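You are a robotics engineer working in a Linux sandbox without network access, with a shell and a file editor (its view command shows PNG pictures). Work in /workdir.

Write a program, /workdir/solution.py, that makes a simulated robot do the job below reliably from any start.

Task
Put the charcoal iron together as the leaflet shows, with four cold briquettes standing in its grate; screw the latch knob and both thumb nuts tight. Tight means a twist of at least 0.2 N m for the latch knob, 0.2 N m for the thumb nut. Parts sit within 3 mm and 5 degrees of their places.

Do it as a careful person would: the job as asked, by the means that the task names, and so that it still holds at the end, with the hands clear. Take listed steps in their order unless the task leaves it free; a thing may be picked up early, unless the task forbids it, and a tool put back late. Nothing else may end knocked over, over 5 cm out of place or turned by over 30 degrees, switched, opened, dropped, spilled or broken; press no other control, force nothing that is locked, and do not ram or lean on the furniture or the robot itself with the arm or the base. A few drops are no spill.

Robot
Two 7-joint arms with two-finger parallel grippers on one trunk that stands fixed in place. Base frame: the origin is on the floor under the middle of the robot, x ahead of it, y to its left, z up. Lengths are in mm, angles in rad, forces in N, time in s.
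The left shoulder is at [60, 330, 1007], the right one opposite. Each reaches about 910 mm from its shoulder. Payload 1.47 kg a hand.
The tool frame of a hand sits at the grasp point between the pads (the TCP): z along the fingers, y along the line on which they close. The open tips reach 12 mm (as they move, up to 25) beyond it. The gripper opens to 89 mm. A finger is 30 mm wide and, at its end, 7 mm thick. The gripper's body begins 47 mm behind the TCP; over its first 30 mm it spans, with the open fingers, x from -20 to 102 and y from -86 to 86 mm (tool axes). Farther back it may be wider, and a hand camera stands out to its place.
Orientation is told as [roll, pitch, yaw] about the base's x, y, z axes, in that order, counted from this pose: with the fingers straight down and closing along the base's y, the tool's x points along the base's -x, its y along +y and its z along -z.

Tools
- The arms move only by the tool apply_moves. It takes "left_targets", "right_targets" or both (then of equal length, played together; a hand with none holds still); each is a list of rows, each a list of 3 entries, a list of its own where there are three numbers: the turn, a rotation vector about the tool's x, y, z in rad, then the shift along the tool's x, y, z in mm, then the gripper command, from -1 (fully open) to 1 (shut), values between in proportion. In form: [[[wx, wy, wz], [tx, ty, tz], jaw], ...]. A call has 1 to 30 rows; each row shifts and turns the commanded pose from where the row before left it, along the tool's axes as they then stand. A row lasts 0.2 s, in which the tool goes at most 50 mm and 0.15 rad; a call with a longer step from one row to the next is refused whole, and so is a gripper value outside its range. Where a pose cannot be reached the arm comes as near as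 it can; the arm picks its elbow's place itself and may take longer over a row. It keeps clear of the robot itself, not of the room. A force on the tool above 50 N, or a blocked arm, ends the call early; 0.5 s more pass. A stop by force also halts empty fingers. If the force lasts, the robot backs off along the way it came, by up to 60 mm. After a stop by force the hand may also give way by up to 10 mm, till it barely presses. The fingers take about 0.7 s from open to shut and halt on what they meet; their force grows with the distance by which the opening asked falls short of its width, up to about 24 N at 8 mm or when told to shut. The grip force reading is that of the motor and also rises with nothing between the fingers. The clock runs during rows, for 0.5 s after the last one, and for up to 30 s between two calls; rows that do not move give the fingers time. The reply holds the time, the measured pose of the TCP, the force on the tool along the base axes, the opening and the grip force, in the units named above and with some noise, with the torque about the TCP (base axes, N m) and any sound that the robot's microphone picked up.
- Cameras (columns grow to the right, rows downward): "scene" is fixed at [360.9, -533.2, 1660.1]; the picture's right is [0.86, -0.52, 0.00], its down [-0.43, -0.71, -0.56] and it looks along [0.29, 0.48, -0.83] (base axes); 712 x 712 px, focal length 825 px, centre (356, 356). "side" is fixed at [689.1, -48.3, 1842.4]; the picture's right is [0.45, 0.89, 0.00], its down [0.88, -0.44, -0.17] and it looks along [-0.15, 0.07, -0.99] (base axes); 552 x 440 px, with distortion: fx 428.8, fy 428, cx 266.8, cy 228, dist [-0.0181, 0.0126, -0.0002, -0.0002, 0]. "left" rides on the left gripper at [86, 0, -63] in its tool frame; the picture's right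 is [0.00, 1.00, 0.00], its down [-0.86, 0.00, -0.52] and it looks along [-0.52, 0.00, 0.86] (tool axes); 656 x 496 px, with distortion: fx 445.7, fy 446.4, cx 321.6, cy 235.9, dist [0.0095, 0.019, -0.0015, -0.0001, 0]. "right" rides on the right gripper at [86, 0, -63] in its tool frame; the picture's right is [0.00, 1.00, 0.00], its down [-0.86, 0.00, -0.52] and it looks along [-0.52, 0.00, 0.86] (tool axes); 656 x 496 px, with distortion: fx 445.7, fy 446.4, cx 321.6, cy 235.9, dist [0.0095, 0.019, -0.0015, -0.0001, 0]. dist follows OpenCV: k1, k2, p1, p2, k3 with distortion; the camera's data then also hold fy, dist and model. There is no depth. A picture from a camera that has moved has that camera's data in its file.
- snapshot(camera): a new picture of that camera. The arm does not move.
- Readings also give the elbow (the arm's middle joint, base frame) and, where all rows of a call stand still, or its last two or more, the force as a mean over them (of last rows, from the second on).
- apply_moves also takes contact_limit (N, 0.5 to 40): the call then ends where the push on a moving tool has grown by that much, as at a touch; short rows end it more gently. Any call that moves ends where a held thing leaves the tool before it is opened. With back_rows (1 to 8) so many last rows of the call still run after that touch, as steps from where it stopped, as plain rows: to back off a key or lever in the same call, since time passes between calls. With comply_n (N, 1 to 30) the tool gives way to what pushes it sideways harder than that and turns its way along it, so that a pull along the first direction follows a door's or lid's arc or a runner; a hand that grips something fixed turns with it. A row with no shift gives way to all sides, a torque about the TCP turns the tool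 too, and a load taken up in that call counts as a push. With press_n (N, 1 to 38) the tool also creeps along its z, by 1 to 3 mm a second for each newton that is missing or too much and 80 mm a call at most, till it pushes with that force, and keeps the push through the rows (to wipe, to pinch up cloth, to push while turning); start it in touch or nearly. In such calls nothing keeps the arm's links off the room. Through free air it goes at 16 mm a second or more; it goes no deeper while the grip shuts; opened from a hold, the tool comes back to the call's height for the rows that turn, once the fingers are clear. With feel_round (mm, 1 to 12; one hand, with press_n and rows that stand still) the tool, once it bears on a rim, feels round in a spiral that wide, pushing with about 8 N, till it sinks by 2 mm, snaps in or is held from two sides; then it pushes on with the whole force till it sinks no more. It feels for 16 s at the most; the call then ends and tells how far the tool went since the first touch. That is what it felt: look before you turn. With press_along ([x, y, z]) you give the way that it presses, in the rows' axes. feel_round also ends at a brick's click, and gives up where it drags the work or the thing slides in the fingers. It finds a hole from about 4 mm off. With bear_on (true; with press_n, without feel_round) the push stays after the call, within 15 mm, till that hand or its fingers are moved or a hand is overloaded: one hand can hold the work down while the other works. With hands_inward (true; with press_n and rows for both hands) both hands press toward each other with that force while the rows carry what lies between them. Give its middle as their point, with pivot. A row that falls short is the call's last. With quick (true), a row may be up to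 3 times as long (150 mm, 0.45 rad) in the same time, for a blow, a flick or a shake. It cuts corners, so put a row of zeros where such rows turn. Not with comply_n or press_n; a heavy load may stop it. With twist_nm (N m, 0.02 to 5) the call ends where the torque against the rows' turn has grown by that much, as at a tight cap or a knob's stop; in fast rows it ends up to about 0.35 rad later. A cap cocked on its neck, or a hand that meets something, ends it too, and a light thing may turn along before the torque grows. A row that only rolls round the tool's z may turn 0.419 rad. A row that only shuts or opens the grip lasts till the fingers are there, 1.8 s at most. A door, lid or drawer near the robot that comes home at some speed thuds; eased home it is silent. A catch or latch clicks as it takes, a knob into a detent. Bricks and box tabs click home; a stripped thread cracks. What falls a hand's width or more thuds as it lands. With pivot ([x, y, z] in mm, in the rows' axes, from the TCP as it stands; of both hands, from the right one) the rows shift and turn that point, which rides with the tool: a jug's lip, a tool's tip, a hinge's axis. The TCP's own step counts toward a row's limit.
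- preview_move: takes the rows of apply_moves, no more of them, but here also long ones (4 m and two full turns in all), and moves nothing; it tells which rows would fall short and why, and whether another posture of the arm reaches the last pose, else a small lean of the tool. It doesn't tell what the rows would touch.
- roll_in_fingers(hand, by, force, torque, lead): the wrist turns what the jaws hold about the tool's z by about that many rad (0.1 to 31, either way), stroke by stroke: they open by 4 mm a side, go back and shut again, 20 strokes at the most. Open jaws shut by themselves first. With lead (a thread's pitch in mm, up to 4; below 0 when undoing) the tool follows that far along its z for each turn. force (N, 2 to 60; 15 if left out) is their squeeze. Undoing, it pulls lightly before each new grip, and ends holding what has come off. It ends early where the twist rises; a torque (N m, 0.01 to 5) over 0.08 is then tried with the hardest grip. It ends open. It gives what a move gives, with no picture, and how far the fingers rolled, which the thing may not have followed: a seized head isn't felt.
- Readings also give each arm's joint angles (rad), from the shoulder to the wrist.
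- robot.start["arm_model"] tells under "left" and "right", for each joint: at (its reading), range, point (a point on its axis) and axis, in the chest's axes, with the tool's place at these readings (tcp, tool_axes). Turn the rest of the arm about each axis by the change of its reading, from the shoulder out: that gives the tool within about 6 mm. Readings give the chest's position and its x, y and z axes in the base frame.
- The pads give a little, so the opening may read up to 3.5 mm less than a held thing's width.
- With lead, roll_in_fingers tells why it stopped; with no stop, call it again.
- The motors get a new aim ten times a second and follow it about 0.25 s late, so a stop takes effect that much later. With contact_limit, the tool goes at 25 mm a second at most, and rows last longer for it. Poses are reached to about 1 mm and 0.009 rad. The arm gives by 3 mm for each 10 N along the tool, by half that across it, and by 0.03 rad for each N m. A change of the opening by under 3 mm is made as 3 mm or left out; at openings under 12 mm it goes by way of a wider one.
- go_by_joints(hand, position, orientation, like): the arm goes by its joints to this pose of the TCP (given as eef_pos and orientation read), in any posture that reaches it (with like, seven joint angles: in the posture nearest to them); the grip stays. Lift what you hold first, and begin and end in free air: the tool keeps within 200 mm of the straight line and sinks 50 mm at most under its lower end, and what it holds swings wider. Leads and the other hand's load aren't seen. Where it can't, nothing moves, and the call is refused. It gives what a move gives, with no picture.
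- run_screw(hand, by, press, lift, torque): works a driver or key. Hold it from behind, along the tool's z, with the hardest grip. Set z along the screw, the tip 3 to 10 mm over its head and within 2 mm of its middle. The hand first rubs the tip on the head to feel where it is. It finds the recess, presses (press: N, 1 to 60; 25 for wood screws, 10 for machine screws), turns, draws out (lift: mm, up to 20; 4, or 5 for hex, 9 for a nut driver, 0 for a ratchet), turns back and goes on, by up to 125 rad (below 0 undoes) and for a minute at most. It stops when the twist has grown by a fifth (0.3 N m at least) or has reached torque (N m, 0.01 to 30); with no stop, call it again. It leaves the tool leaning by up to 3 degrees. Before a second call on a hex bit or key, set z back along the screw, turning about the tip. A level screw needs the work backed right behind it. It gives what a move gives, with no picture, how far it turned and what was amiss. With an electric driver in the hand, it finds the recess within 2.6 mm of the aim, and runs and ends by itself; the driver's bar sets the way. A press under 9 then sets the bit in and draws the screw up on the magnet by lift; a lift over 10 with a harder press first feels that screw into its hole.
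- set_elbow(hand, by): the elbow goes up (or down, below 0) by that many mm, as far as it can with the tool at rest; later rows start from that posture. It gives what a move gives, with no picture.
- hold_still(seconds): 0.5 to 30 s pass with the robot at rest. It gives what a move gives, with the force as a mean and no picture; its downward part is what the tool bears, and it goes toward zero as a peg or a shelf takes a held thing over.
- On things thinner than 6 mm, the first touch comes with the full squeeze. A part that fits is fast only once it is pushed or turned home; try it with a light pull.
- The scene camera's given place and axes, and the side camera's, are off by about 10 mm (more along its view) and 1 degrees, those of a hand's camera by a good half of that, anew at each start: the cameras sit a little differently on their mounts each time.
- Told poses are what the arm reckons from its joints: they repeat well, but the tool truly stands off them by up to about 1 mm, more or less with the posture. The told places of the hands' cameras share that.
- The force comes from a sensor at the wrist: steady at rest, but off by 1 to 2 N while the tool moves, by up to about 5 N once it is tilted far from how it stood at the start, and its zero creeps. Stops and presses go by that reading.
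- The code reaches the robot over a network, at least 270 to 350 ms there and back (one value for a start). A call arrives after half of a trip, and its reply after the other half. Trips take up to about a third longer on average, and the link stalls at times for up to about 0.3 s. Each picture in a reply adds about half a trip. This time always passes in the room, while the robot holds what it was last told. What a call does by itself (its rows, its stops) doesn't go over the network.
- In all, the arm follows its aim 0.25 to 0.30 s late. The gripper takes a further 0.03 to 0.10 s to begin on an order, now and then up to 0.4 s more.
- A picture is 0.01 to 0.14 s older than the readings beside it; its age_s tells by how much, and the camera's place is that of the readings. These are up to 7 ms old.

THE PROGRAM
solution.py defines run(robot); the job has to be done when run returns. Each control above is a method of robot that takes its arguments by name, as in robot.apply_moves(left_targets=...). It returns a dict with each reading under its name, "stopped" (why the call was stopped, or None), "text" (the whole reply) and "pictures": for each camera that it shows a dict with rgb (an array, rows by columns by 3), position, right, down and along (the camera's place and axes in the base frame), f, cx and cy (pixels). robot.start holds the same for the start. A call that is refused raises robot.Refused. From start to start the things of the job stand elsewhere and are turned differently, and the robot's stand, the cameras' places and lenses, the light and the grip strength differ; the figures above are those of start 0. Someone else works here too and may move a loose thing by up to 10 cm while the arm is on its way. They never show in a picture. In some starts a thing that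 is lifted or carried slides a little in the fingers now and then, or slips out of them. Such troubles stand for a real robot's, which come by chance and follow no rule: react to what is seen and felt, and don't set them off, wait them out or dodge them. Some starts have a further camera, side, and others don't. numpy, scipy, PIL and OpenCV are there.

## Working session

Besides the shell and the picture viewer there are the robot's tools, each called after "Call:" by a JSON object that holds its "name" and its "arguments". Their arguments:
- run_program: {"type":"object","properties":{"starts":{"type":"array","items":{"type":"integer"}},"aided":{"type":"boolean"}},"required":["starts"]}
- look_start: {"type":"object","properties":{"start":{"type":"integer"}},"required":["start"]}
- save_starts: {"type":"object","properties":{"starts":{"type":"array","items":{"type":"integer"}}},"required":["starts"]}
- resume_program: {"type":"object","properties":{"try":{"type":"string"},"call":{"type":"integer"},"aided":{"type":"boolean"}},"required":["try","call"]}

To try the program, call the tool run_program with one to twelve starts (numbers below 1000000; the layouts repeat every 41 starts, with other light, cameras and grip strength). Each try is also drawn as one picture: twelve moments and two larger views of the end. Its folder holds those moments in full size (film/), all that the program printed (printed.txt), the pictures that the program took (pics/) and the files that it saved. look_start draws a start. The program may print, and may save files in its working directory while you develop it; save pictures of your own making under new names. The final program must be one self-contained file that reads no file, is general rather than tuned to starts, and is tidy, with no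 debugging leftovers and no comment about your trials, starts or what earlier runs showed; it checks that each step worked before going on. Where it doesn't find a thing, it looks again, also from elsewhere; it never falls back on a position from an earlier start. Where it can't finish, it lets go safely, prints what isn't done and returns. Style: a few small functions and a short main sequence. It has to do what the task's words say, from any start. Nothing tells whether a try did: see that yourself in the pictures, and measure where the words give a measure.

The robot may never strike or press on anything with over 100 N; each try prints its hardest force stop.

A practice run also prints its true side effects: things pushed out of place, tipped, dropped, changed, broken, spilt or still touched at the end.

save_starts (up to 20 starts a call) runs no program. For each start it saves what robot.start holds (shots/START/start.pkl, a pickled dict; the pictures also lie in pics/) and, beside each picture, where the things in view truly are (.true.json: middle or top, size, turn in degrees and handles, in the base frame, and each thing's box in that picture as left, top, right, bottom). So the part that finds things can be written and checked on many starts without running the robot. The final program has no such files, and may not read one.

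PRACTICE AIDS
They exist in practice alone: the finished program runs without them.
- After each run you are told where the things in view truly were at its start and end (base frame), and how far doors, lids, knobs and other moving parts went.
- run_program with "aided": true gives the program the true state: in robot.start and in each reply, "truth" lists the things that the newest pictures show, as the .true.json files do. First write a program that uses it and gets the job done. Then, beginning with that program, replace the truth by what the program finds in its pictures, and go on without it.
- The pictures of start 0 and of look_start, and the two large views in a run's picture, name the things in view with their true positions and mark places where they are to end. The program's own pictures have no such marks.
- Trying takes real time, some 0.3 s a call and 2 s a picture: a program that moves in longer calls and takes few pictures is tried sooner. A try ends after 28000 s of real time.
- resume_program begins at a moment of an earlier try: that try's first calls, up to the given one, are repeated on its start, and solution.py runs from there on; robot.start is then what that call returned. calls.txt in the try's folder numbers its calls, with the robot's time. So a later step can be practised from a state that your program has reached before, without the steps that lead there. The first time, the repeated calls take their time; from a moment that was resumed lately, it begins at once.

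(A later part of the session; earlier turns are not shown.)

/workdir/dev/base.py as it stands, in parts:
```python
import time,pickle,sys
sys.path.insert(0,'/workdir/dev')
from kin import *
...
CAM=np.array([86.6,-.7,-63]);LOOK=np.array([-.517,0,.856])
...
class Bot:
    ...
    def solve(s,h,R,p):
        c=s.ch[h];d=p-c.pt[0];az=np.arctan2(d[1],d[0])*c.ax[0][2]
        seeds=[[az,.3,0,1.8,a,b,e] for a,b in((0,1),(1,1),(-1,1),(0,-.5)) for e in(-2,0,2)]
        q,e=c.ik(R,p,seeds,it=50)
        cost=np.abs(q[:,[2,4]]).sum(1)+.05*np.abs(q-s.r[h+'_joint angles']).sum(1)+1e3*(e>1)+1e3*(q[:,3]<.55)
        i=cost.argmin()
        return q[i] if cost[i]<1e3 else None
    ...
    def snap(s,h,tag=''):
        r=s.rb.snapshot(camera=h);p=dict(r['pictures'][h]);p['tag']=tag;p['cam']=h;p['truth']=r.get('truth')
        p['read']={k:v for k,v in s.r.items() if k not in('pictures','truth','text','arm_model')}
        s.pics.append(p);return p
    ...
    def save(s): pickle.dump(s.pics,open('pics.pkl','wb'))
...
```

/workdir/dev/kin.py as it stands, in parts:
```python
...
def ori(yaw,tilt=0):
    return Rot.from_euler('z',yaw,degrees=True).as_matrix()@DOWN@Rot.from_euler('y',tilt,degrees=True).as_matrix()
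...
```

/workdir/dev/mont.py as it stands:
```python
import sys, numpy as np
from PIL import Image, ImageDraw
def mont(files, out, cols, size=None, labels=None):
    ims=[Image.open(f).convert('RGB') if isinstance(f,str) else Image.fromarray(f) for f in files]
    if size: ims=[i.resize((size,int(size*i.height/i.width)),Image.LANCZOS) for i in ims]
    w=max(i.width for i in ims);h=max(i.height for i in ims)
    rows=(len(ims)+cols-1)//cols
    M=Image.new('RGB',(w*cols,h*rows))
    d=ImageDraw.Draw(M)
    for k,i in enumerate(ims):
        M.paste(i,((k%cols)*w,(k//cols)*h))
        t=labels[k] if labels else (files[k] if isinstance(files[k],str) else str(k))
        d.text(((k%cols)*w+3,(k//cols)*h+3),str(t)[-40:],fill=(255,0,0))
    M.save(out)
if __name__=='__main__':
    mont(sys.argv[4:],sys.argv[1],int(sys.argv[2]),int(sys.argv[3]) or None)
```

View /workdir/view/m1.png

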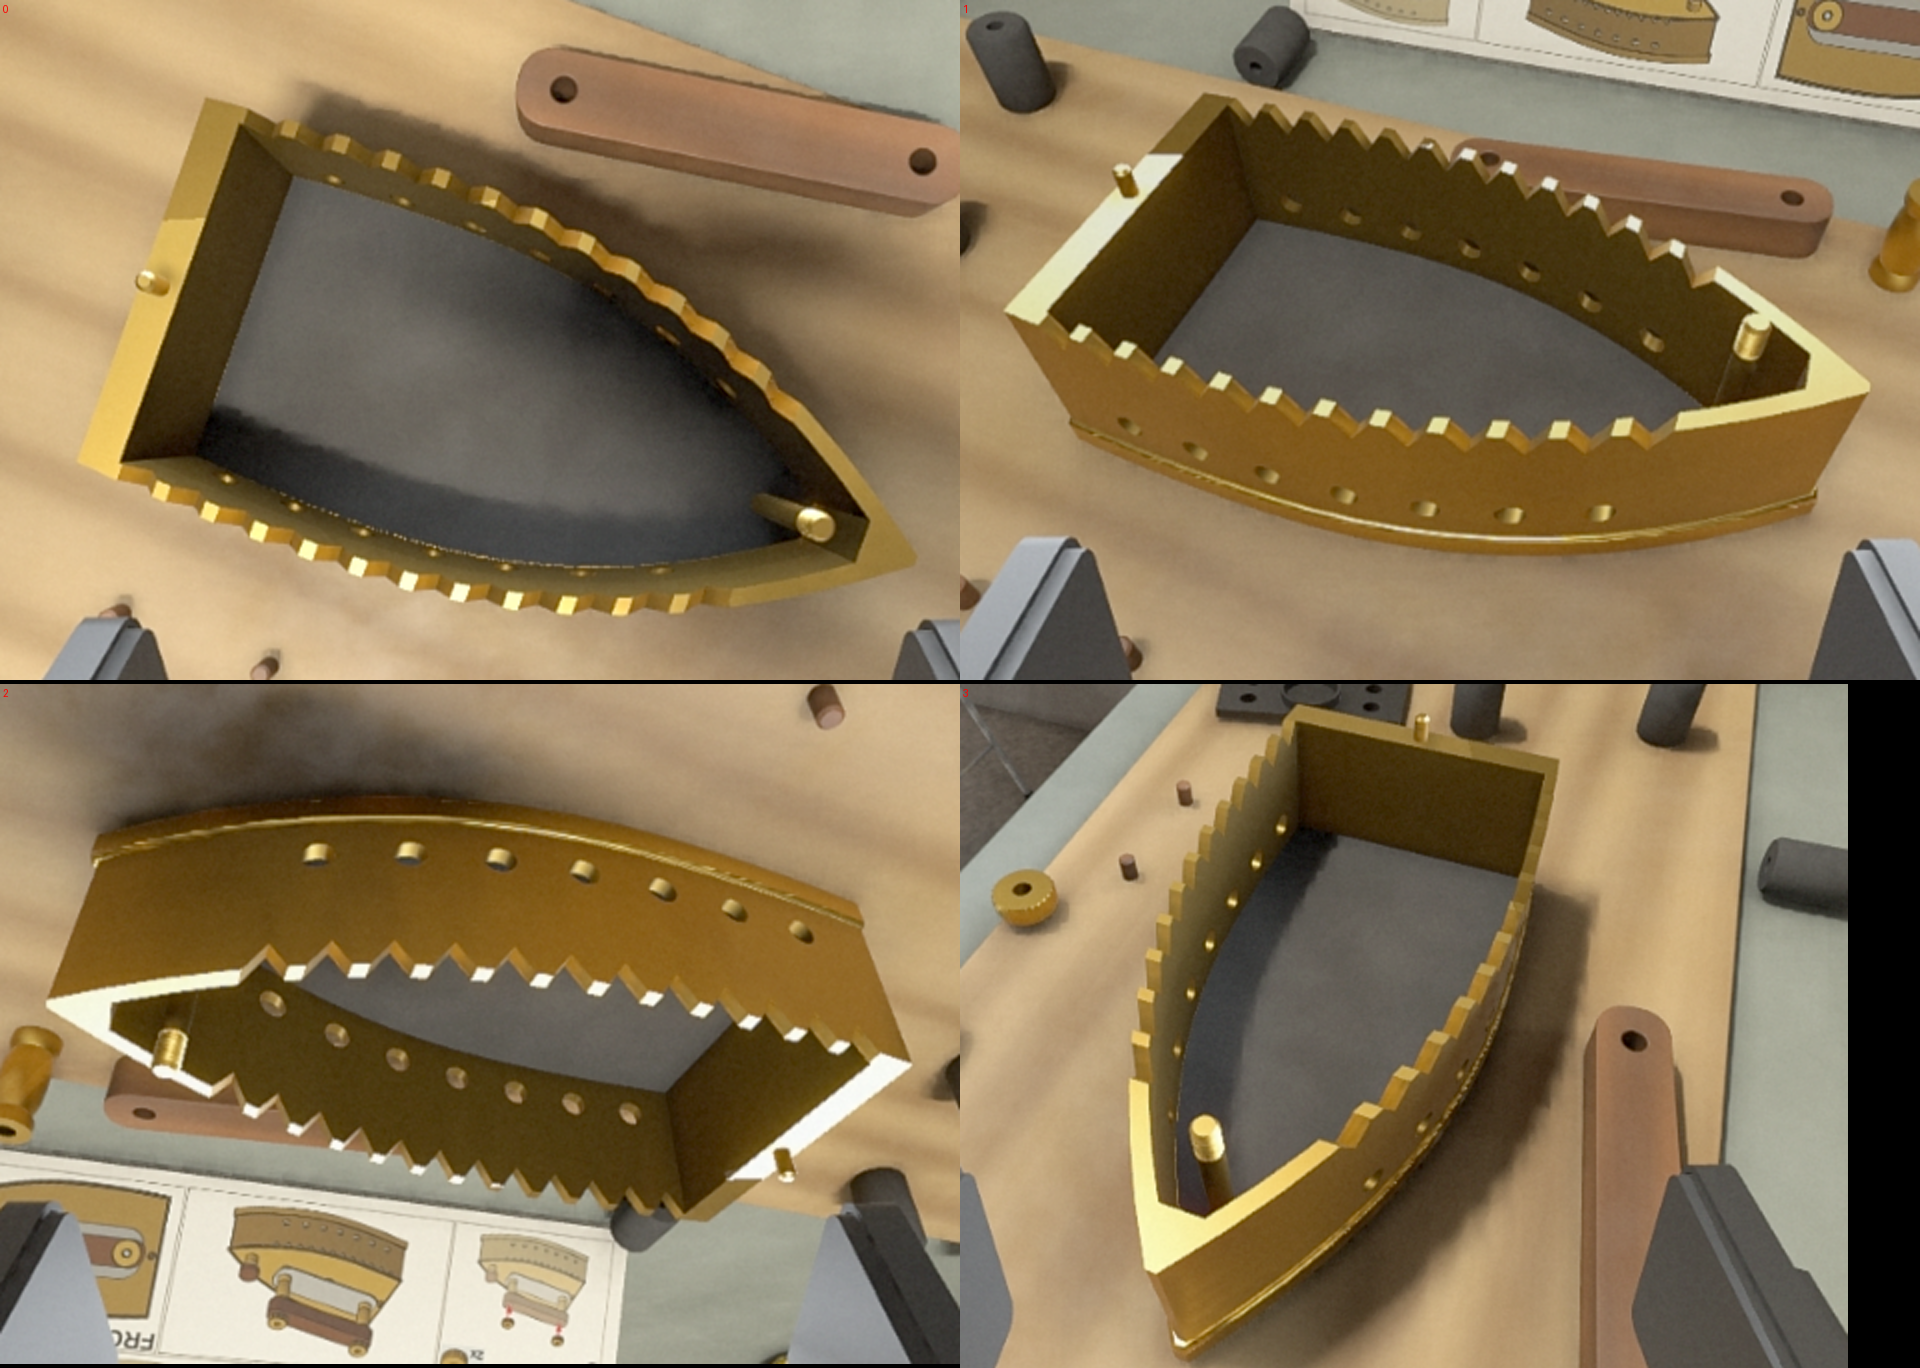

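View /workdir/view/m2.png

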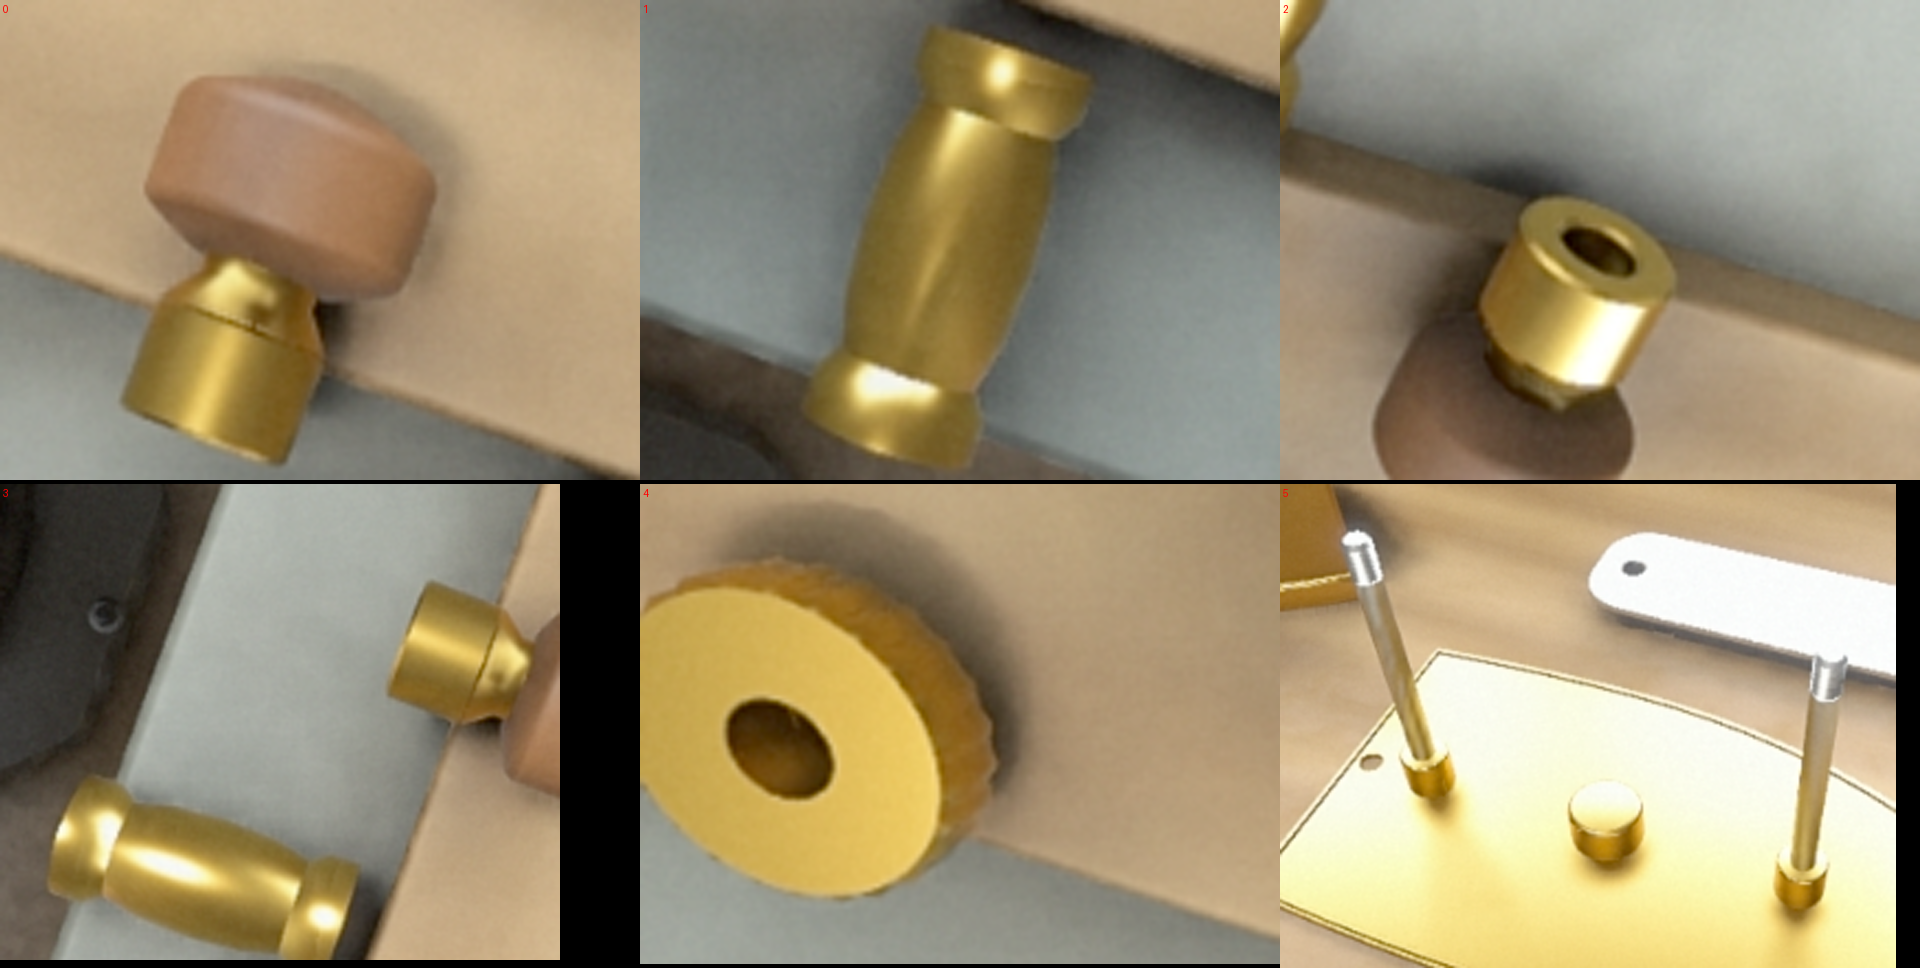

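```bash
cd /workdir; cat > dev/vis0.py <<'EOF'
import numpy as np, cv2
from scipy.spatial import ConvexHull
from scipy.spatial.transform import Rotation as Rot
from scipy.ndimage import map_coordinates
def T(p=(0,0,0),r=(0,0,0)):
    M=np.eye(4);M[:3,:3]=Rot.from_rotvec(r).as_matrix();M[:3,3]=p;return M
def ap(M,P): return P@M[:3,:3].T+M[:3,3]
inv=np.linalg.inv
def ring(r,n=32,c=(0,0)):
    a=np.arange(n)*2*np.pi/n;return np.c_[np.cos(a),np.sin(a)]*r+c
def prism(o,z0,z1): return np.r_[np.c_[o,np.full(len(o),z0)],np.c_[o,np.full(len(o),z1)]]
def lathe(prof,x=0,y=0,n=32): return np.concatenate([np.c_[ring(r,n,(x,y)),np.full(n,z)] for r,z in prof])
def box(x0,x1,y0,y1,z0,z1): return prism(np.array([[x0,y0],[x0,y1],[x1,y1],[x1,y0]],float),z0,z1)
class Shape:
    def __init__(s,solids,gap=3):
        s.planes=[];E=[]
        for k,P in enumerate(solids):
            h=ConvexHull(P);s.planes.append(np.unique(h.equations.round(4),axis=0))
            for f,nb in enumerate(h.neighbors):
                for j,g in enumerate(nb):
                    n1,n2=h.equations[f,:3],h.equations[g,:3]
                    if g>f and n1@n2<.99999:
                        a,b=P[np.delete(h.simplices[f],j)];L=np.linalg.norm(b-a);n=max(1,round(L/gap))
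                        E+=[[*(a+(b-a)*(i+.5)/n),*(b-a)/L,*n1,*n2,L/n,k] for i in range(n)]
        s.starts=np.cumsum([0]+[len(p) for p in s.planes[:-1]]);s.planes=np.concatenate(s.planes)
        E=np.array(E);P,n1,n2=E[:,:3],E[:,6:9],E[:,9:12]
        d=n1-n2;d*=.3/np.linalg.norm(d,axis=1)[:,None];m=-.05*(n1+n2)
        own=np.arange(len(solids))==E[:,13:]
        bad=np.zeros(len(E),bool)
        for sg in(1,-1): bad|=((s.depth(P+sg*d+m)<0)&~own).any(1)
        s.E=E[~bad]
    def depth(s,P): return np.maximum.reduceat(P@s.planes[:,:3].T+s.planes[:,3],s.starts,1)
    def hides(s,c,P,shrink=.02):
        a=s.planes[:,:3]@c+s.planes[:,3]+shrink;b=P@s.planes[:,:3].T+s.planes[:,3]+shrink
        t=a/(a-b+1e-12)
        lo=np.maximum.reduceat(np.where(b<a,t,0),s.starts,1);hi=np.minimum.reduceat(np.where(b>=a,t,1),s.starts,1)
        return (np.maximum(lo,0)<np.minimum(hi,.997)).any(1)
    def edges(s,c):
        E=s.E;v=c-E[:,:3];f1=(v*E[:,6:9]).sum(1)>0;f2=(v*E[:,9:12]).sum(1)>0
        E=E[(f1!=f2)|(f1&f2&((E[:,6:9]*E[:,9:12]).sum(1)<.6))]
        return E[~s.hides(c,E[:,:3])]
class View:
    def __init__(s,p):
        s.K=np.array([[p['f'],0,p['cx']],[0,p.get('fy',p['f']),p['cy']],[0,0,1]])
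        s.rgb=cv2.undistort(p['rgb'],s.K,np.array(p.get('dist',np.zeros(5))))
        s.told=np.eye(4);s.told[:3,:3]=Rot.from_matrix(np.c_[p['right'],p['down'],p['along']]).as_matrix();s.told[:3,3]=p['position']
        s.fix=np.eye(4);s.p=p
        g=cv2.GaussianBlur(np.sqrt(s.rgb.astype(np.float32)/255),(0,0),.8)
        s.g=g
    @property
    def pose(s): return s.told@s.fix
    def proj(s,Pc): return Pc[...,:2]/Pc[...,2:]*s.K.diagonal()[:2]+s.K[:2,2]
    def px(s,P): return s.proj(ap(inv(s.pose),P))
    def ray(s,uv): return (np.r_[(np.array(uv)-s.K[:2,2])/s.K.diagonal()[:2],1])@s.pose[:3,:3].T
    def match(s,sh,M,reach):
        C=inv(s.pose)@M;E=sh.edges(inv(C)[:3,3]);Pc=ap(C,E[:,:3]);u=s.proj(Pc)
        t=s.proj(ap(C,E[:,:3]+E[:,3:6]*.1))-u;L=np.linalg.norm(t,axis=1)+1e-9;n=np.c_[-t[:,1],t[:,0]]/L[:,None]
        ok=(Pc[:,2]>40)&(u>8).all(1)&(u<[648,488]).all(1)&~((u[:,1]>300)&(np.abs(u[:,0]-325)>130))
        E,u,n,L=E[ok],u[ok],n[ok],L[ok]
        if not len(E): return E,u,n,L,L
        k=np.arange(-reach-1,reach+1.1,.5);q=(u[:,None]+n[:,None]*k[:,None]).astype(np.float32)
        pr=cv2.remap(s.g,q[...,0],q[...,1],cv2.INTER_CUBIC,borderMode=cv2.BORDER_REPLICATE)
        g=np.linalg.norm(pr[:,2:]-pr[:,:-2],axis=2);k=k[1:-1]
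        pk=(g[:,1:-1]>=g[:,2:])&(g[:,1:-1]>=g[:,:-2])
        i=(g[:,1:-1]*pk*np.exp(-(k[1:-1]/reach)**2)).argmax(1)+1;r=np.arange(len(g))
        a,b,c=g[r,i-1],g[r,i],g[r,i+1];off=k[i]+.25*(a-c)/np.minimum(a-2*b+c,-1e-6)
        w=np.clip((b-.01)/.04,0,1)*pk[r,i-1]*np.minimum(L*10*E[:,12],6)/3
        return E,u+n*np.clip(off,-reach,reach)[:,None],n,w,off
def draw(v,items,s=2,crop=None,gamma=1):
    im=cv2.resize((255*(v.rgb/255.)**gamma).astype(np.uint8),None,fx=s,fy=s,interpolation=cv2.INTER_CUBIC);U=[]
    for sh,M in items:
        C=inv(v.pose)@M;E=sh.edges(inv(C)[:3,3]);Pc=ap(C,E[:,:3]);u=v.proj(Pc)[Pc[:,2]>20];U.append(u)
        for a in ((u+.5)*s-.5): cv2.circle(im,(int(a[0]*8),int(a[1]*8)),6,(0,0,255),-1,cv2.LINE_AA,3)
    if crop:
        U=np.concatenate(U);c=((U.min(0)+U.max(0))/2*s).astype(int);w,h=crop
        im=cv2.getRectSubPix(im,(w,h),(float(c[0]),float(c[1])))
    return im
def fit(views,items,free,cams,reaches=(12,8,5,3,2,2),verbose=False):
    """items: list of [shape,M]; free: list of 6-masks; cams: fit camera mounts"""
    names=sorted({v.p['cam'] for v in views});N=6*(len(items)+len(names))
    for reach in reaches:
        H=np.zeros((N,N));b=np.zeros(N);res=[]
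        for v in views:
            for k,(sh,M) in enumerate(items):
                E,u,n,w,off=v.match(sh,M,reach)
                if not len(E): continue
                C=inv(v.pose)@M;P=E[:,:3];Pc=ap(C,P)
                g=np.c_[n*v.K.diagonal()[:2],-(n*(v.proj(Pc)-v.K[:2,2])).sum(1)]/Pc[:,2:]
                go=g@C[:3,:3];J=np.c_[go,np.cross(P,go),-g,-np.cross(Pc,g)]
                w=w/(1+(off/(reach*.25))**2);c=len(items)+names.index(v.p['cam'])
                ix=np.r_[6*k:6*k+6,6*c:6*c+6];H[np.ix_(ix,ix)]+=J.T@(J*w[:,None]);b[ix]+=J.T@(w*off);res.append(off[w>.1])
        m=np.concatenate([*free,*[[cams]*6]*len(names)]).astype(bool);x=np.zeros(N)
        x[m]=np.linalg.solve((H+np.diag(np.tile([1,1,1,1e3,1e3,1e3],N//6))*.1)[np.ix_(m,m)],b[m]);x=x.reshape(-1,6)
        for k,it in enumerate(items): it[1]=it[1]@T(x[k,:3],x[k,3:])
        for v in views:
            d=x[len(items)+names.index(v.p['cam'])];v.fix=v.fix@T(d[:3],d[3:])
        if verbose: print(reach,np.median(np.abs(np.concatenate(res))))
def show6(M): return np.r_[M[:3,3],np.degrees(Rot.from_matrix(M[:3,:3]).as_rotvec())].round(2)
def tri(views,uvs):
    A=np.zeros((3,3));b=np.zeros(3)
    for v,uv in zip(views,uvs):
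        d=v.ray(uv);d/=np.linalg.norm(d);Q=np.eye(3)-np.outer(d,d);A+=Q;b+=Q@v.pose[:3,3]
    return np.linalg.solve(A,b)
def ortho(v,M,x0,x1,y0,y1,s,gamma=.7,grid=10):
    """picture of plane z=0 of frame M, x right, y up"""
    X,Y=np.meshgrid(np.arange(x0,x1,1/s),np.arange(y1,y0,-1/s));u=v.px(ap(M,np.stack([X,Y,0*X],-1))).astype(np.float32)
    im=cv2.remap(v.rgb,u[...,0],u[...,1],cv2.INTER_CUBIC);im=(255*(im/255.)**gamma).astype(np.uint8)
    for x in range(int(np.ceil(x0/grid))*grid,int(x1),grid):
        for y in range(int(np.ceil(y0/grid))*grid,int(y1),grid):
            cv2.circle(im,(int((x-x0)*s),int((y1-y)*s)),2 if x%50==0 and y%50==0 else 1,(255,0,0) if x==0 or y==0 else (0,0,255),-1)
    return im
EOF
python3 - <<'EOF'
import pickle,sys; sys.path.insert(0,'dev')
from vis0 import *; from kin import pose
from mont import mont
np.set_printoptions(precision=3,suppress=True,linewidth=150)
P=pickle.load(open('runs/004_start0/pics.pkl','rb'));V=[View(p) for p in P]
for h in('right','left'):
    X=[]
    for v in V:
        if v.p['cam']==h:
            R,p=pose(v.p['read'],h);M=np.eye(4);M[:3,:3]=R;M[:3,3]=p;X.append(show6(inv(M)@v.told))
    print(np.mean(X,0),np.std(X,0))
board=Shape([box(-430,430,-160,160,-12,0)],8);board.E=board.E[board.E[:,2]>-.1]
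def rrect(l,w,r): return np.concatenate([ring(r,32,(sx*(l/2-r),sy*(w/2-r))) for sx in(1,-1) for sy in(1,-1)])
sh=Shape([prism(rrect(160,50,20),0,3)]+[lathe([(4.75,-.05),(4.75,3.05)],x) for x in(65,-65)])
br=Shape([lathe([(14,0),(14,40)])])
Y=(0,0,-np.pi/2)
items=[[board,T((610,0,752),Y)],[sh,T((655,-290,761),Y)],[br,T((618,243,752))],[br,T((720,273,752))]]
fit(V,items,[[0]*6,[0]*6,[0]*6,[0]*6],1,(25,20,15,10,8,5,3,2,2),True)
print(show6(V[0].fix),show6(V[-1].fix))
fit(V,items,[[1,1,1,0,0,1]]*2+[[1,1,0,0,0,0]]*2,1,(3,2,2),True)
print(show6(V[0].fix),show6(V[-1].fix),*[show6(i[1]) for i in items],sep='\n')
pickle.dump({'right':V[0].fix,'left':V[-1].fix},open('dev/fix0.pkl','wb'))
mont([draw(V[i],items,1.4) for i in(3,27,6,35)],'view/m1.png',2)
EOF
```

```text
[ 87.092  -0.502 -62.496 -24.408 -24.393  87.537] [0.365 0.351 0.372 0.103 0.099 0.043]
[ 86.786  -0.726 -62.52  -24.441 -24.424  87.535] [0.318 0.304 0.635 0.058 0.101 0.066]
25 5.909257594496012
20 3.030249934643507
15 2.151281639933586
10 1.8435134440660477
8 1.6877973675727844
5 1.3579346984624863
3 1.0290209036320448
2 0.7585152834653854
2 0.7370227128267288
[ 1.09  2.35 -4.74 -0.24  0.31  0.1 ] [-3.06  6.29 -2.14 -0.03  0.24 -0.4 ]
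3 0.9941792273893952
2 0.6582247093319893
2 0.6426488012075424
[ 1.25  2.35 -5.24 -0.27  0.27  0.06]
[-3.14  6.41 -2.23 -0.01  0.25 -0.35]
[610.26   0.08 751.73   0.     0.   -89.95]
[ 655.44 -289.39  761.45   -0.     -0.    -90.04]
[618.18 242.84 752.     0.     0.     0.  ]
[719.87 272.74 752.     0.     0.     0.  ]
```

View /workdir/view/m1.png

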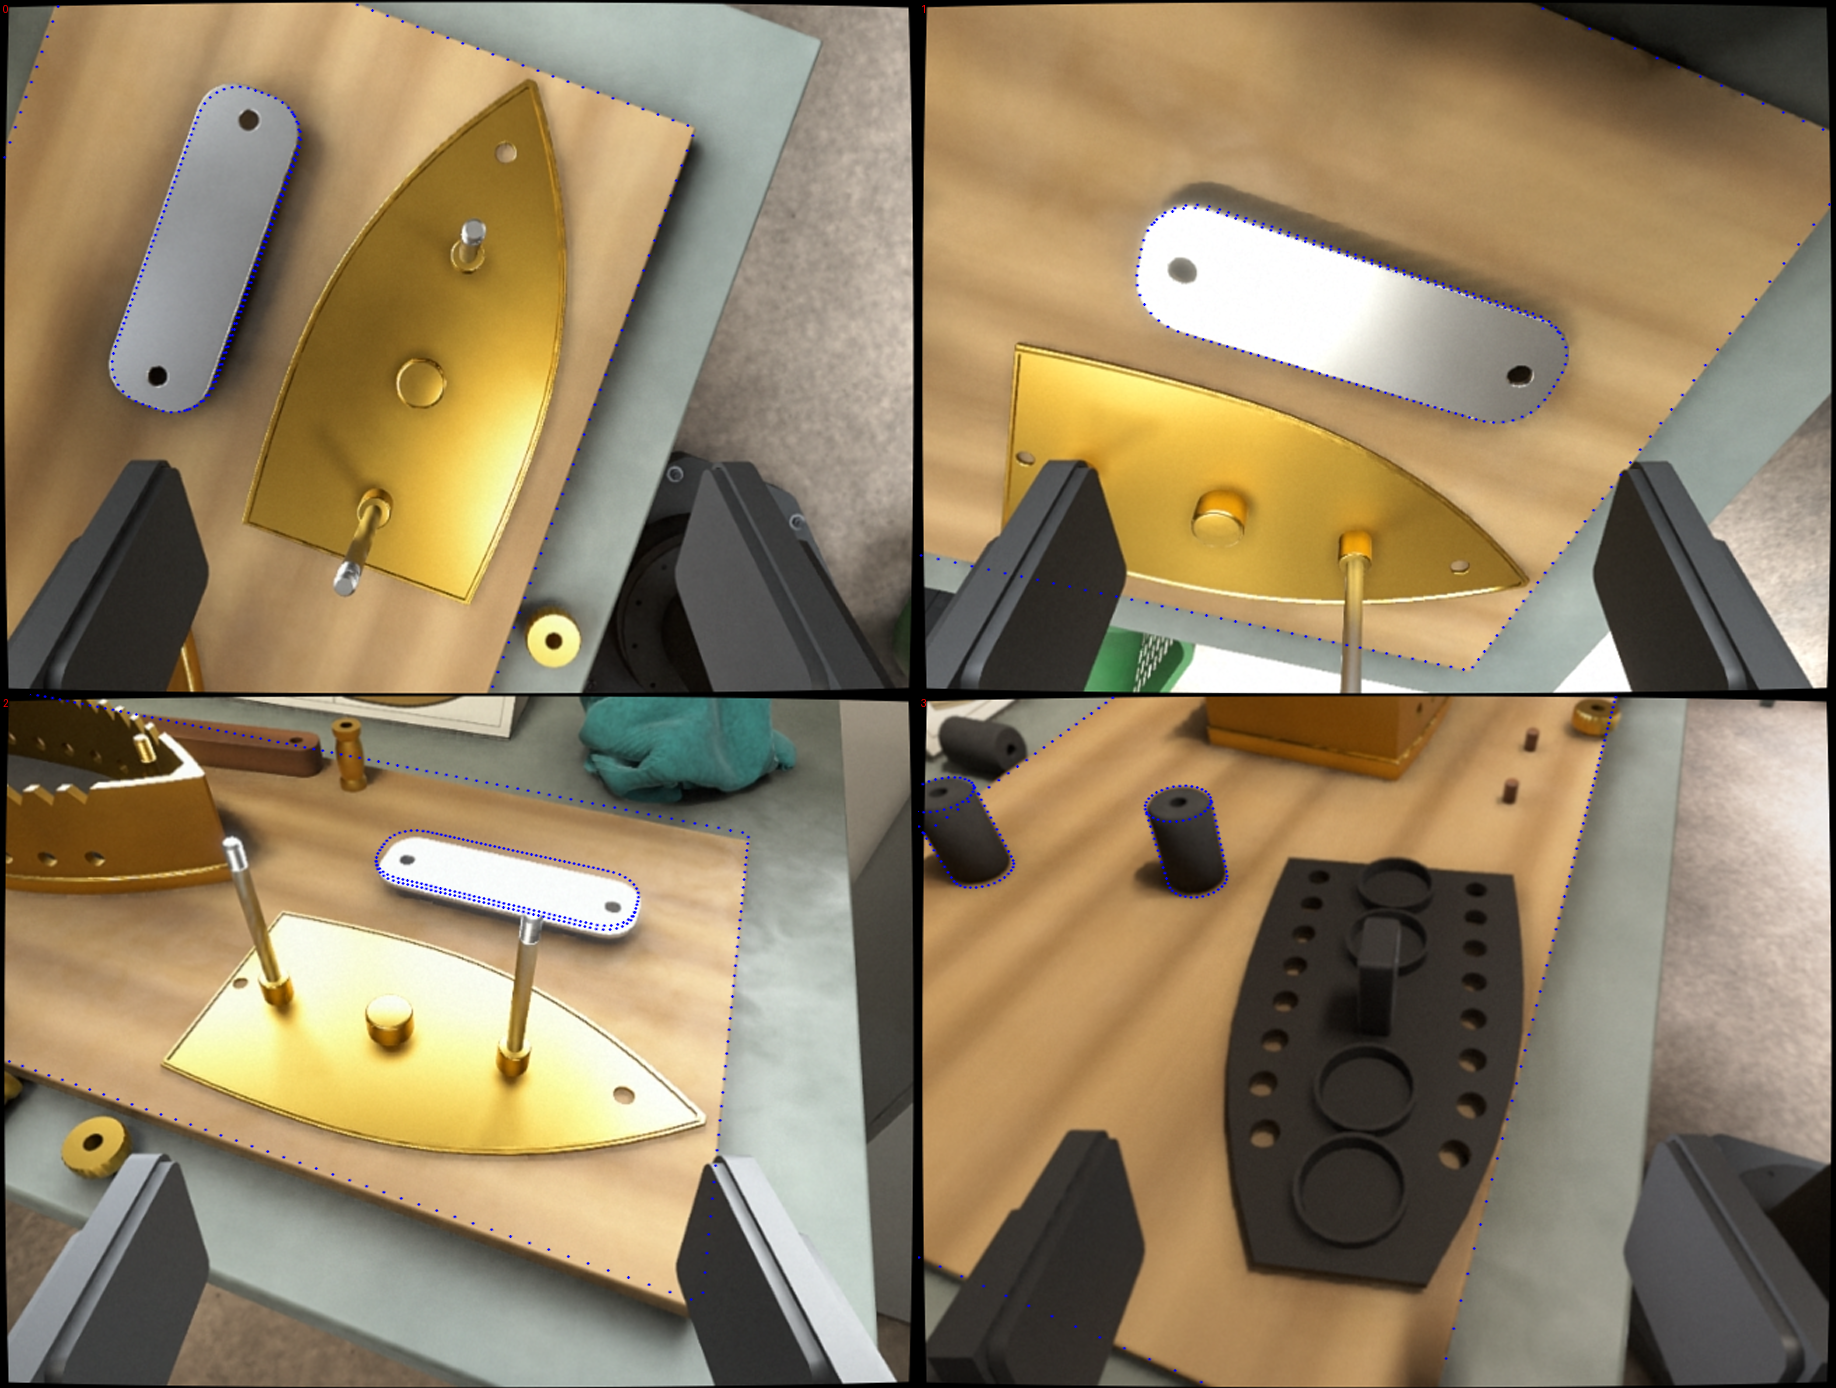

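```bash
cd /workdir; cat > solution.py <<'EOF'
import sys; sys.path.insert(0,'/workdir/dev')
from base import *
def run(robot):
    b=Bot(robot)
    def rep(t):
        p=b.snap('right',t);R,x=b.pose('right')
        C=np.c_[p['right'],p['down'],p['along']]
        print(t,p['position'],np.degrees(Rot.from_matrix(C).as_euler('xyz')),'eef',x,np.degrees(b.r['right_orientation']),p['age_s'],b.r['right_joint angles'])
    for yaw,tilt in ((200,70),(110,31),(20,-20)):
        R=ori(yaw,tilt);p=np.array([535,-295,770])-330*R@LOOK-R@CAM
        b.reach('right',R,p);print('want',p)
        rep('a');rep('b');rep('c')
        b.r=robot.hold_still(seconds=1);rep('held')
        b.r=robot.hold_still(seconds=2);rep('held')
        for i in range(3):
            b.r=robot.apply_moves(right_targets=[[[0,0,0],[0,0,0],-1]]);rep('zero')
        for i in range(3):
            b.go('right',R,p);rep('corr')
    b.save()
EOF
```

```text
(no output)
```

Call:
{"name": "run_program", "arguments": {"starts": [0]}}

```text
start 0: the program ran to its end; ended at 62 s after 63 calls; force stops 0; side effects: none; picture: runs/005_start0/film.png
truly, at the start (base frame, mm): fire grate middle [506.0, 302.0, 775.0], turned 103.0 degrees; charcoal briquette middle [618.0, 243.0, 772.0], turned 149.0 degrees; charcoal briquette middle [768.0, 395.0, 772.0], turned 73.0 degrees; charcoal briquette middle [801.0, 179.0, 754.0], turned 92.0 degrees; charcoal briquette middle [720.0, 273.0, 772.0], turned 32.0 degrees; iron lid middle [535.0, -295.0, 801.0], turned -90.0 degrees; heat shield middle [655.0, -290.0, 762.0], turned -90.0 degrees; handle pillar middle [422.0, -98.0, 750.0], turned 92.0 degrees; handle pillar middle [740.0, -146.0, 774.0], turned -37.0 degrees; wooden handle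 middle [739.0, -33.0, 763.0], turned -82.0 degrees; latch knob middle [457.0, -54.0, 766.0], turned 163.0 degrees; thumb nut middle [429.0, -166.0, 747.0], turned 135.0 degrees; thumb nut middle [460.0, 28.0, 759.0], turned -17.0 degrees; charcoal iron middle [615.0, 2.0, 794.0], turned -90.0 degrees; iron parts board middle [610.0, 0.0, 752.0], turned -90.0 degrees
truly, at the end (base frame, mm): fire grate middle [506.0, 302.0, 775.0], turned 103.0 degrees; charcoal briquette middle [618.0, 243.0, 772.0], turned 149.0 degrees; charcoal briquette middle [768.0, 395.0, 772.0], turned 73.0 degrees; charcoal briquette middle [801.0, 179.0, 754.0], turned 92.0 degrees; charcoal briquette middle [720.0, 273.0, 772.0], turned 32.0 degrees; iron lid middle [535.0, -295.0, 801.0], turned -90.0 degrees; heat shield middle [655.0, -290.0, 762.0], turned -90.0 degrees; handle pillar middle [422.0, -98.0, 750.0], turned 92.0 degrees; handle pillar middle [740.0, -146.0, 774.0], turned -37.0 degrees; wooden handle middle [739.0, -33.0, 763.0], turned -82.0 degrees; latch knob middle [457.0, -54.0, 766.0], turned 163.0 degrees; thumb nut middle [429.0, -166.0, 747.0], turned 135.0 degrees; thumb nut middle [460.0, 28.0, 759.0], turned -17.0 degrees; charcoal iron middle [615.0, 2.0, 794.0], turned -90.0 degrees; iron parts board middle [610.0, 0.0, 752.0], turned -90.0 degrees
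30.77 109.89] 0.084 [0.433, -0.031, -0.031, 2.047, -0.576, 1.22, 1.854]
zero [ 535.6 -296.8 1100. ] [ 179.64    0.07 -160.09] eef [ 520.6 -256.6 1001.6] [  0.    30.77 109.89] 0.094 [0.433, -0.031, -0.031, 2.047, -0.576, 1.22, 1.854]
corr [ 535.2 -295.3 1100.6] [-179.65   -0.   -160.1 ] eef [ 520.5 -256.4 1001.6] [  0.11  31.51 109.89] 0.095 [0.435, -0.03, -0.028, 2.047, -0.588, 1.225, 1.864]
corr [ 535.1 -296.9 1099.8] [ 179.64    0.06 -159.57] eef [ 519.7 -257.  1001.3] [  0.    30.83 110.41] 0.082 [0.431, -0.038, -0.031, 2.056, -0.579, 1.213, 1.847]
corr [ 534.9 -297.  1099.8] [ 179.63    0.08 -160.09] eef [ 520.  -256.8 1001.3] [  0.    30.77 109.89] 0.082 [0.431, -0.033, -0.031, 2.051, -0.578, 1.218, 1.854]
want [ 390.04 -347.02  947.51]
a [ 293.6 -383.4  976.1] [128.68  -0.31 110.09] eef [ 390.4 -346.6  947.9] [  0.29 -20.11  20.  ] 0.087 [-0.054, -0.716, -0.079, 2.812, 0.162, 0.74, 2.566]
b [ 293.7 -383.3  976.4] [128.64  -0.27 110.09] eef [ 390.4 -346.6  947.9] [  0.29 -20.11  20.  ] 0.063 [-0.054, -0.716, -0.079, 2.812, 0.162, 0.74, 2.566]
c [ 293.7 -383.3  976.5] [128.63  -0.26 110.09] eef [ 390.4 -346.6  947.9] [  0.29 -20.11  20.  ] 0.095 [-0.054, -0.716, -0.079, 2.812, 0.162, 0.74, 2.566]
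held [ 293.7 -383.3  976.4] [128.64  -0.27 110.09] eef [ 390.5 -347.   947.6] [  0.29 -20.11  19.88] 0.092 [-0.054, -0.716, -0.079, 2.812, 0.162, 0.738, 2.566]
held [ 293.7 -383.3  976.4] [128.64  -0.26 110.09] eef [ 390.5 -347.   947.6] [  0.29 -20.11  19.88] 0.094 [-0.054, -0.716, -0.079, 2.812, 0.162, 0.738, 2.566]
zero [ 293.7 -383.3  976.4] [128.64  -0.26 110.09] eef [ 390.5 -347.   947.6] [  0.29 -20.11  19.88] 0.095 [-0.054, -0.716, -0.079, 2.812, 0.162, 0.738, 2.566]
zero [ 293.7 -383.3  976.4] [128.64  -0.27 110.09] eef [ 390.5 -347.   947.6] [  0.29 -20.11  19.88] 0.082 [-0.054, -0.716, -0.079, 2.812, 0.162, 0.738, 2.566]
zero [ 293.7 -383.3  976.4] [128.64  -0.27 110.09] eef [ 390.5 -347.   947.6] [  0.29 -20.11  19.88] 0.082 [-0.054, -0.716, -0.079, 2.812, 0.162, 0.738, 2.566]
corr [ 293.7 -383.3  976.4] [128.64  -0.26 110.09] eef [ 390.5 -347.   947.6] [  0.29 -20.11  19.88] 0.093 [-0.054, -0.716, -0.079, 2.812, 0.162, 0.738, 2.566]
corr [ 292.8 -383.2  976.6] [128.74   0.43 110.57] eef [ 389.7 -346.4  947.4] [ -0.52 -20.    20.74] 0.093 [-0.056, -0.723, -0.072, 2.817, 0.155, 0.737, 2.566]
corr [ 293.6 -382.7  977.1] [129.05   0.04 109.88] eef [ 390.5 -347.3  947.6] [  0.   -19.65  19.82] 0.071 [-0.061, -0.712, -0.07, 2.808, 0.157, 0.742, 2.576]
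```

```bash
cd /workdir; cat runs/005_start0/printed.txt | cut -c1-190; python3 - <<'EOF'
import pickle,cv2,numpy as np
P=pickle.load(open('runs/005_start0/pics.pkl','rb'))
for k in range(0,33,11):
    g=[cv2.cvtColor(p['rgb'],cv2.COLOR_RGB2GRAY)[40:300,100:560].astype(np.float32) for p in P[k:k+11]]
    print([np.round(cv2.findTransformECC(g[4],a,np.eye(2,3,dtype=np.float32),cv2.MOTION_TRANSLATION)[1][:,2],2).tolist() for a in g].__repr__().replace('0000000','')[:600])
EOF
```

```text
want [ 368.43 -356.37  924.01]
a [ 341.1 -365.9 1027.6] [-141.12    0.22  -70.06] eef [ 368.5 -355.6  924.2] [  -0.17   70.19 -160.2 ] 0.083 [0.445, -1.171, -1.827, 2.979, -2.45, -0.115, 0.667]
b [ 341.1 -365.9 1027.8] [-141.15    0.2   -70.07] eef [ 368.5 -355.6  924.2] [  -0.17   70.19 -160.2 ] 0.082 [0.445, -1.171, -1.827, 2.979, -2.45, -0.115, 0.667]
c [ 341.1 -365.9 1027.8] [-141.16    0.19  -70.07] eef [ 368.5 -355.6  924.2] [  -0.17   70.19 -160.2 ] 0.091 [0.445, -1.171, -1.827, 2.979, -2.45, -0.115, 0.667]
held [ 341.1 -365.9 1027.8] [-141.15    0.19  -70.07] eef [ 368.4 -356.1  924.4] [  -0.52   69.9  -160.6 ] 0.088 [0.442, -1.162, -1.817, 2.979, -2.442, -0.119, 0.668]
held [ 341.1 -365.9 1027.8] [-141.15    0.19  -70.07] eef [ 368.4 -356.1  924.4] [  -0.52   69.9  -160.6 ] 0.09 [0.442, -1.162, -1.817, 2.979, -2.442, -0.119, 0.668]
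zero [ 341.1 -365.9 1027.8] [-141.15    0.19  -70.07] eef [ 368.4 -356.1  924.4] [  -0.52   69.9  -160.6 ] 0.068 [0.442, -1.162, -1.817, 2.979, -2.442, -0.119, 0.668]
zero [ 341.1 -365.9 1027.8] [-141.15    0.19  -70.07] eef [ 368.4 -356.1  924.4] [  -0.52   69.9  -160.6 ] 0.068 [0.442, -1.162, -1.817, 2.979, -2.442, -0.119, 0.67]
zero [ 341.1 -365.9 1027.8] [-141.15    0.2   -70.07] eef [ 368.4 -356.1  924.4] [  -0.52   69.9  -160.6 ] 0.079 [0.442, -1.162, -1.817, 2.979, -2.442, -0.119, 0.668]
corr [ 341.4 -367.2 1027.7] [-141.18    0.2   -70.03] eef [ 368.5 -357.2  924.4] [  -0.57   69.9  -160.6 ] 0.089 [0.445, -1.159, -1.815, 2.976, -2.438, -0.122, 0.668]
corr [ 340.3 -365.5 1026.6] [-140.84   -0.22  -69.54] eef [ 368.5 -356.1  923.1] [   0.69   70.24 -158.88] 0.066 [0.452, -1.168, -1.831, 2.972, -2.454, -0.124, 0.661]
corr [ 341.1 -365.9 1027.6] [-141.18    0.21  -70.06] eef [ 368.4 -356.4  923.9] [  -0.63   69.79 -160.71] 0.077 [0.442, -1.161, -1.817, 2.979, -2.44, -0.119, 0.668]
want [ 520.31 -256.68 1001.4 ]
a [ 535.6 -296.8 1100. ] [ 179.63    0.07 -160.1 ] eef [ 520.5 -256.3 1001.5] [  0.    30.77 109.89] 0.065 [0.433, -0.031, -0.031, 2.047, -0.576, 1.22, 1.854]
b [ 535.7 -296.8 1100. ] [ 179.64    0.07 -160.1 ] eef [ 520.5 -256.3 1001.5] [  0.    30.77 109.89] 0.064 [0.433, -0.031, -0.031, 2.047, -0.576, 1.22, 1.854]
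c [ 535.6 -296.8 1100. ] [ 179.64    0.07 -160.09] eef [ 520.5 -256.3 1001.5] [  0.    30.77 109.89] 0.073 [0.433, -0.031, -0.031, 2.047, -0.576, 1.22, 1.854]
held [ 535.6 -296.8 1100. ] [ 179.64    0.07 -160.09] eef [ 520.6 -256.6 1001.6] [  0.    30.77 109.89] 0.07 [0.433, -0.031, -0.031, 2.047, -0.576, 1.22, 1.854]
held [ 535.6 -296.8 1100. ] [ 179.64    0.07 -160.09] eef [ 520.6 -256.6 1001.6] [  0.    30.77 109.89] 0.073 [0.433, -0.031, -0.031, 2.047, -0.576, 1.22, 1.854]
zero [ 535.6 -296.8 1100. ] [ 179.64    0.07 -160.09] eef [ 520.6 -256.6 1001.6] [  0.    30.77 109.89] 0.083 [0.433, -0.031, -0.031, 2.047, -0.576, 1.22, 1.854]
zero [ 535.6 -296.8 1100. ] [ 179.64    0.07 -160.09] eef [ 520.6 -256.6 1001.6] [  0.    30.77 109.89] 0.084 [0.433, -0.031, -0.031, 2.047, -0.576, 1.22, 1.854]
zero [ 535.6 -296.8 1100. ] [ 179.64    0.07 -160.09] eef [ 520.6 -256.6 1001.6] [  0.    30.77 109.89] 0.094 [0.433, -0.031, -0.031, 2.047, -0.576, 1.22, 1.854]
corr [ 535.2 -295.3 1100.6] [-179.65   -0.   -160.1 ] eef [ 520.5 -256.4 1001.6] [  0.11  31.51 109.89] 0.095 [0.435, -0.03, -0.028, 2.047, -0.588, 1.225, 1.864]
corr [ 535.1 -296.9 1099.8] [ 179.64    0.06 -159.57] eef [ 519.7 -257.  1001.3] [  0.    30.83 110.41] 0.082 [0.431, -0.038, -0.031, 2.056, -0.579, 1.213, 1.847]
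corr [ 534.9 -297.  1099.8] [ 179.63    0.08 -160.09] eef [ 520.  -256.8 1001.3] [  0.    30.77 109.89] 0.082 [0.431, -0.033, -0.031, 2.051, -0.578, 1.218, 1.854]
want [ 390.04 -347.02  947.51]
a [ 293.6 -383.4  976.1] [128.68  -0.31 110.09] eef [ 390.4 -346.6  947.9] [  0.29 -20.11  20.  ] 0.087 [-0.054, -0.716, -0.079, 2.812, 0.162, 0.74, 2.566]
b [ 293.7 -383.3  976.4] [128.64  -0.27 110.09] eef [ 390.4 -346.6  947.9] [  0.29 -20.11  20.  ] 0.063 [-0.054, -0.716, -0.079, 2.812, 0.162, 0.74, 2.566]
c [ 293.7 -383.3  976.5] [128.63  -0.26 110.09] eef [ 390.4 -346.6  947.9] [  0.29 -20.11  20.  ] 0.095 [-0.054, -0.716, -0.079, 2.812, 0.162, 0.74, 2.566]
held [ 293.7 -383.3  976.4] [128.64  -0.27 110.09] eef [ 390.5 -347.   947.6] [  0.29 -20.11  19.88] 0.092 [-0.054, -0.716, -0.079, 2.812, 0.162, 0.738, 2.566]
held [ 293.7 -383.3  976.4] [128.64  -0.26 110.09] eef [ 390.5 -347.   947.6] [  0.29 -20.11  19.88] 0.094 [-0.054, -0.716, -0.079, 2.812, 0.162, 0.738, 2.566]
zero [ 293.7 -383.3  976.4] [128.64  -0.26 110.09] eef [ 390.5 -347.   947.6] [  0.29 -20.11  19.88] 0.095 [-0.054, -0.716, -0.079, 2.812, 0.162, 0.738, 2.566]
zero [ 293.7 -383.3  976.4] [128.64  -0.27 110.09] eef [ 390.5 -347.   947.6] [  0.29 -20.11  19.88] 0.082 [-0.054, -0.716, -0.079, 2.812, 0.162, 0.738, 2.566]
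zero [ 293.7 -383.3  976.4] [128.64  -0.27 110.09] eef [ 390.5 -347.   947.6] [  0.29 -20.11  19.88] 0.082 [-0.054, -0.716, -0.079, 2.812, 0.162, 0.738, 2.566]
corr [ 293.7 -383.3  976.4] [128.64  -0.26 110.09] eef [ 390.5 -347.   947.6] [  0.29 -20.11  19.88] 0.093 [-0.054, -0.716, -0.079, 2.812, 0.162, 0.738, 2.566]
corr [ 292.8 -383.2  976.6] [128.74   0.43 110.57] eef [ 389.7 -346.4  947.4] [ -0.52 -20.    20.74] 0.093 [-0.056, -0.723, -0.072, 2.817, 0.155, 0.737, 2.566]
corr [ 293.6 -382.7  977.1] [129.05   0.04 109.88] eef [ 390.5 -347.3  947.6] [  0.   -19.65  19.82] 0.071 [-0.061, -0.712, -0.07, 2.808, 0.157, 0.742, 2.576]
[[0.25, 0.30000001192092896], [0.0729802322, -0.019999999552965164], [0.05999999865889549, -0.1149011612], [0.029999999329447746, -0.009999999776482582], [0.0, 0.0], [0.019999999552965164, -0.009999999776482582], [0.019999999552965164, 0.009999999776482582], [-0.009999999776482582, -0.0], [-1.6699999570846558, -0.2298023224], [1.2799999713897705, 0.49000000953674316], [-0.11999999731779099, -0.25]]
[[0.019999999552965164, -0.12999999523162842], [0.029999999329447746, 0.029999999329447746], [-0.029999999329447746, -0.0], [-0.019999999552965164, 0.009999999776482582], [-0.0, 0.0], [0.019999999552965164, -0.0], [-0.0, 0.009999999776482582], [-0.0, 0.009999999776482582], [-0.5199999809265137, 4.269999980926514], [-0.3100000023841858, -0.1459604645], [-0.800000011920929, 0.029999999329447746]]
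[[-0.3700000047683716, 0.6899999976158142], [-0.0, 0.1459604645], [0.03999999910593033, -0.1149011612], [-0.009999999776482582, 0.0], [0.0, 0.0], [0.009999999776482582, 0.009999999776482582], [-0.019999999552965164, -0.009999999776482582], [-0.009999999776482582, 0.0], [0.009999999776482582, 0.009999999776482582], [0.029999999329447746, 1.2899999618530273], [2.430000066757202, 2.2799999713897705]]
```

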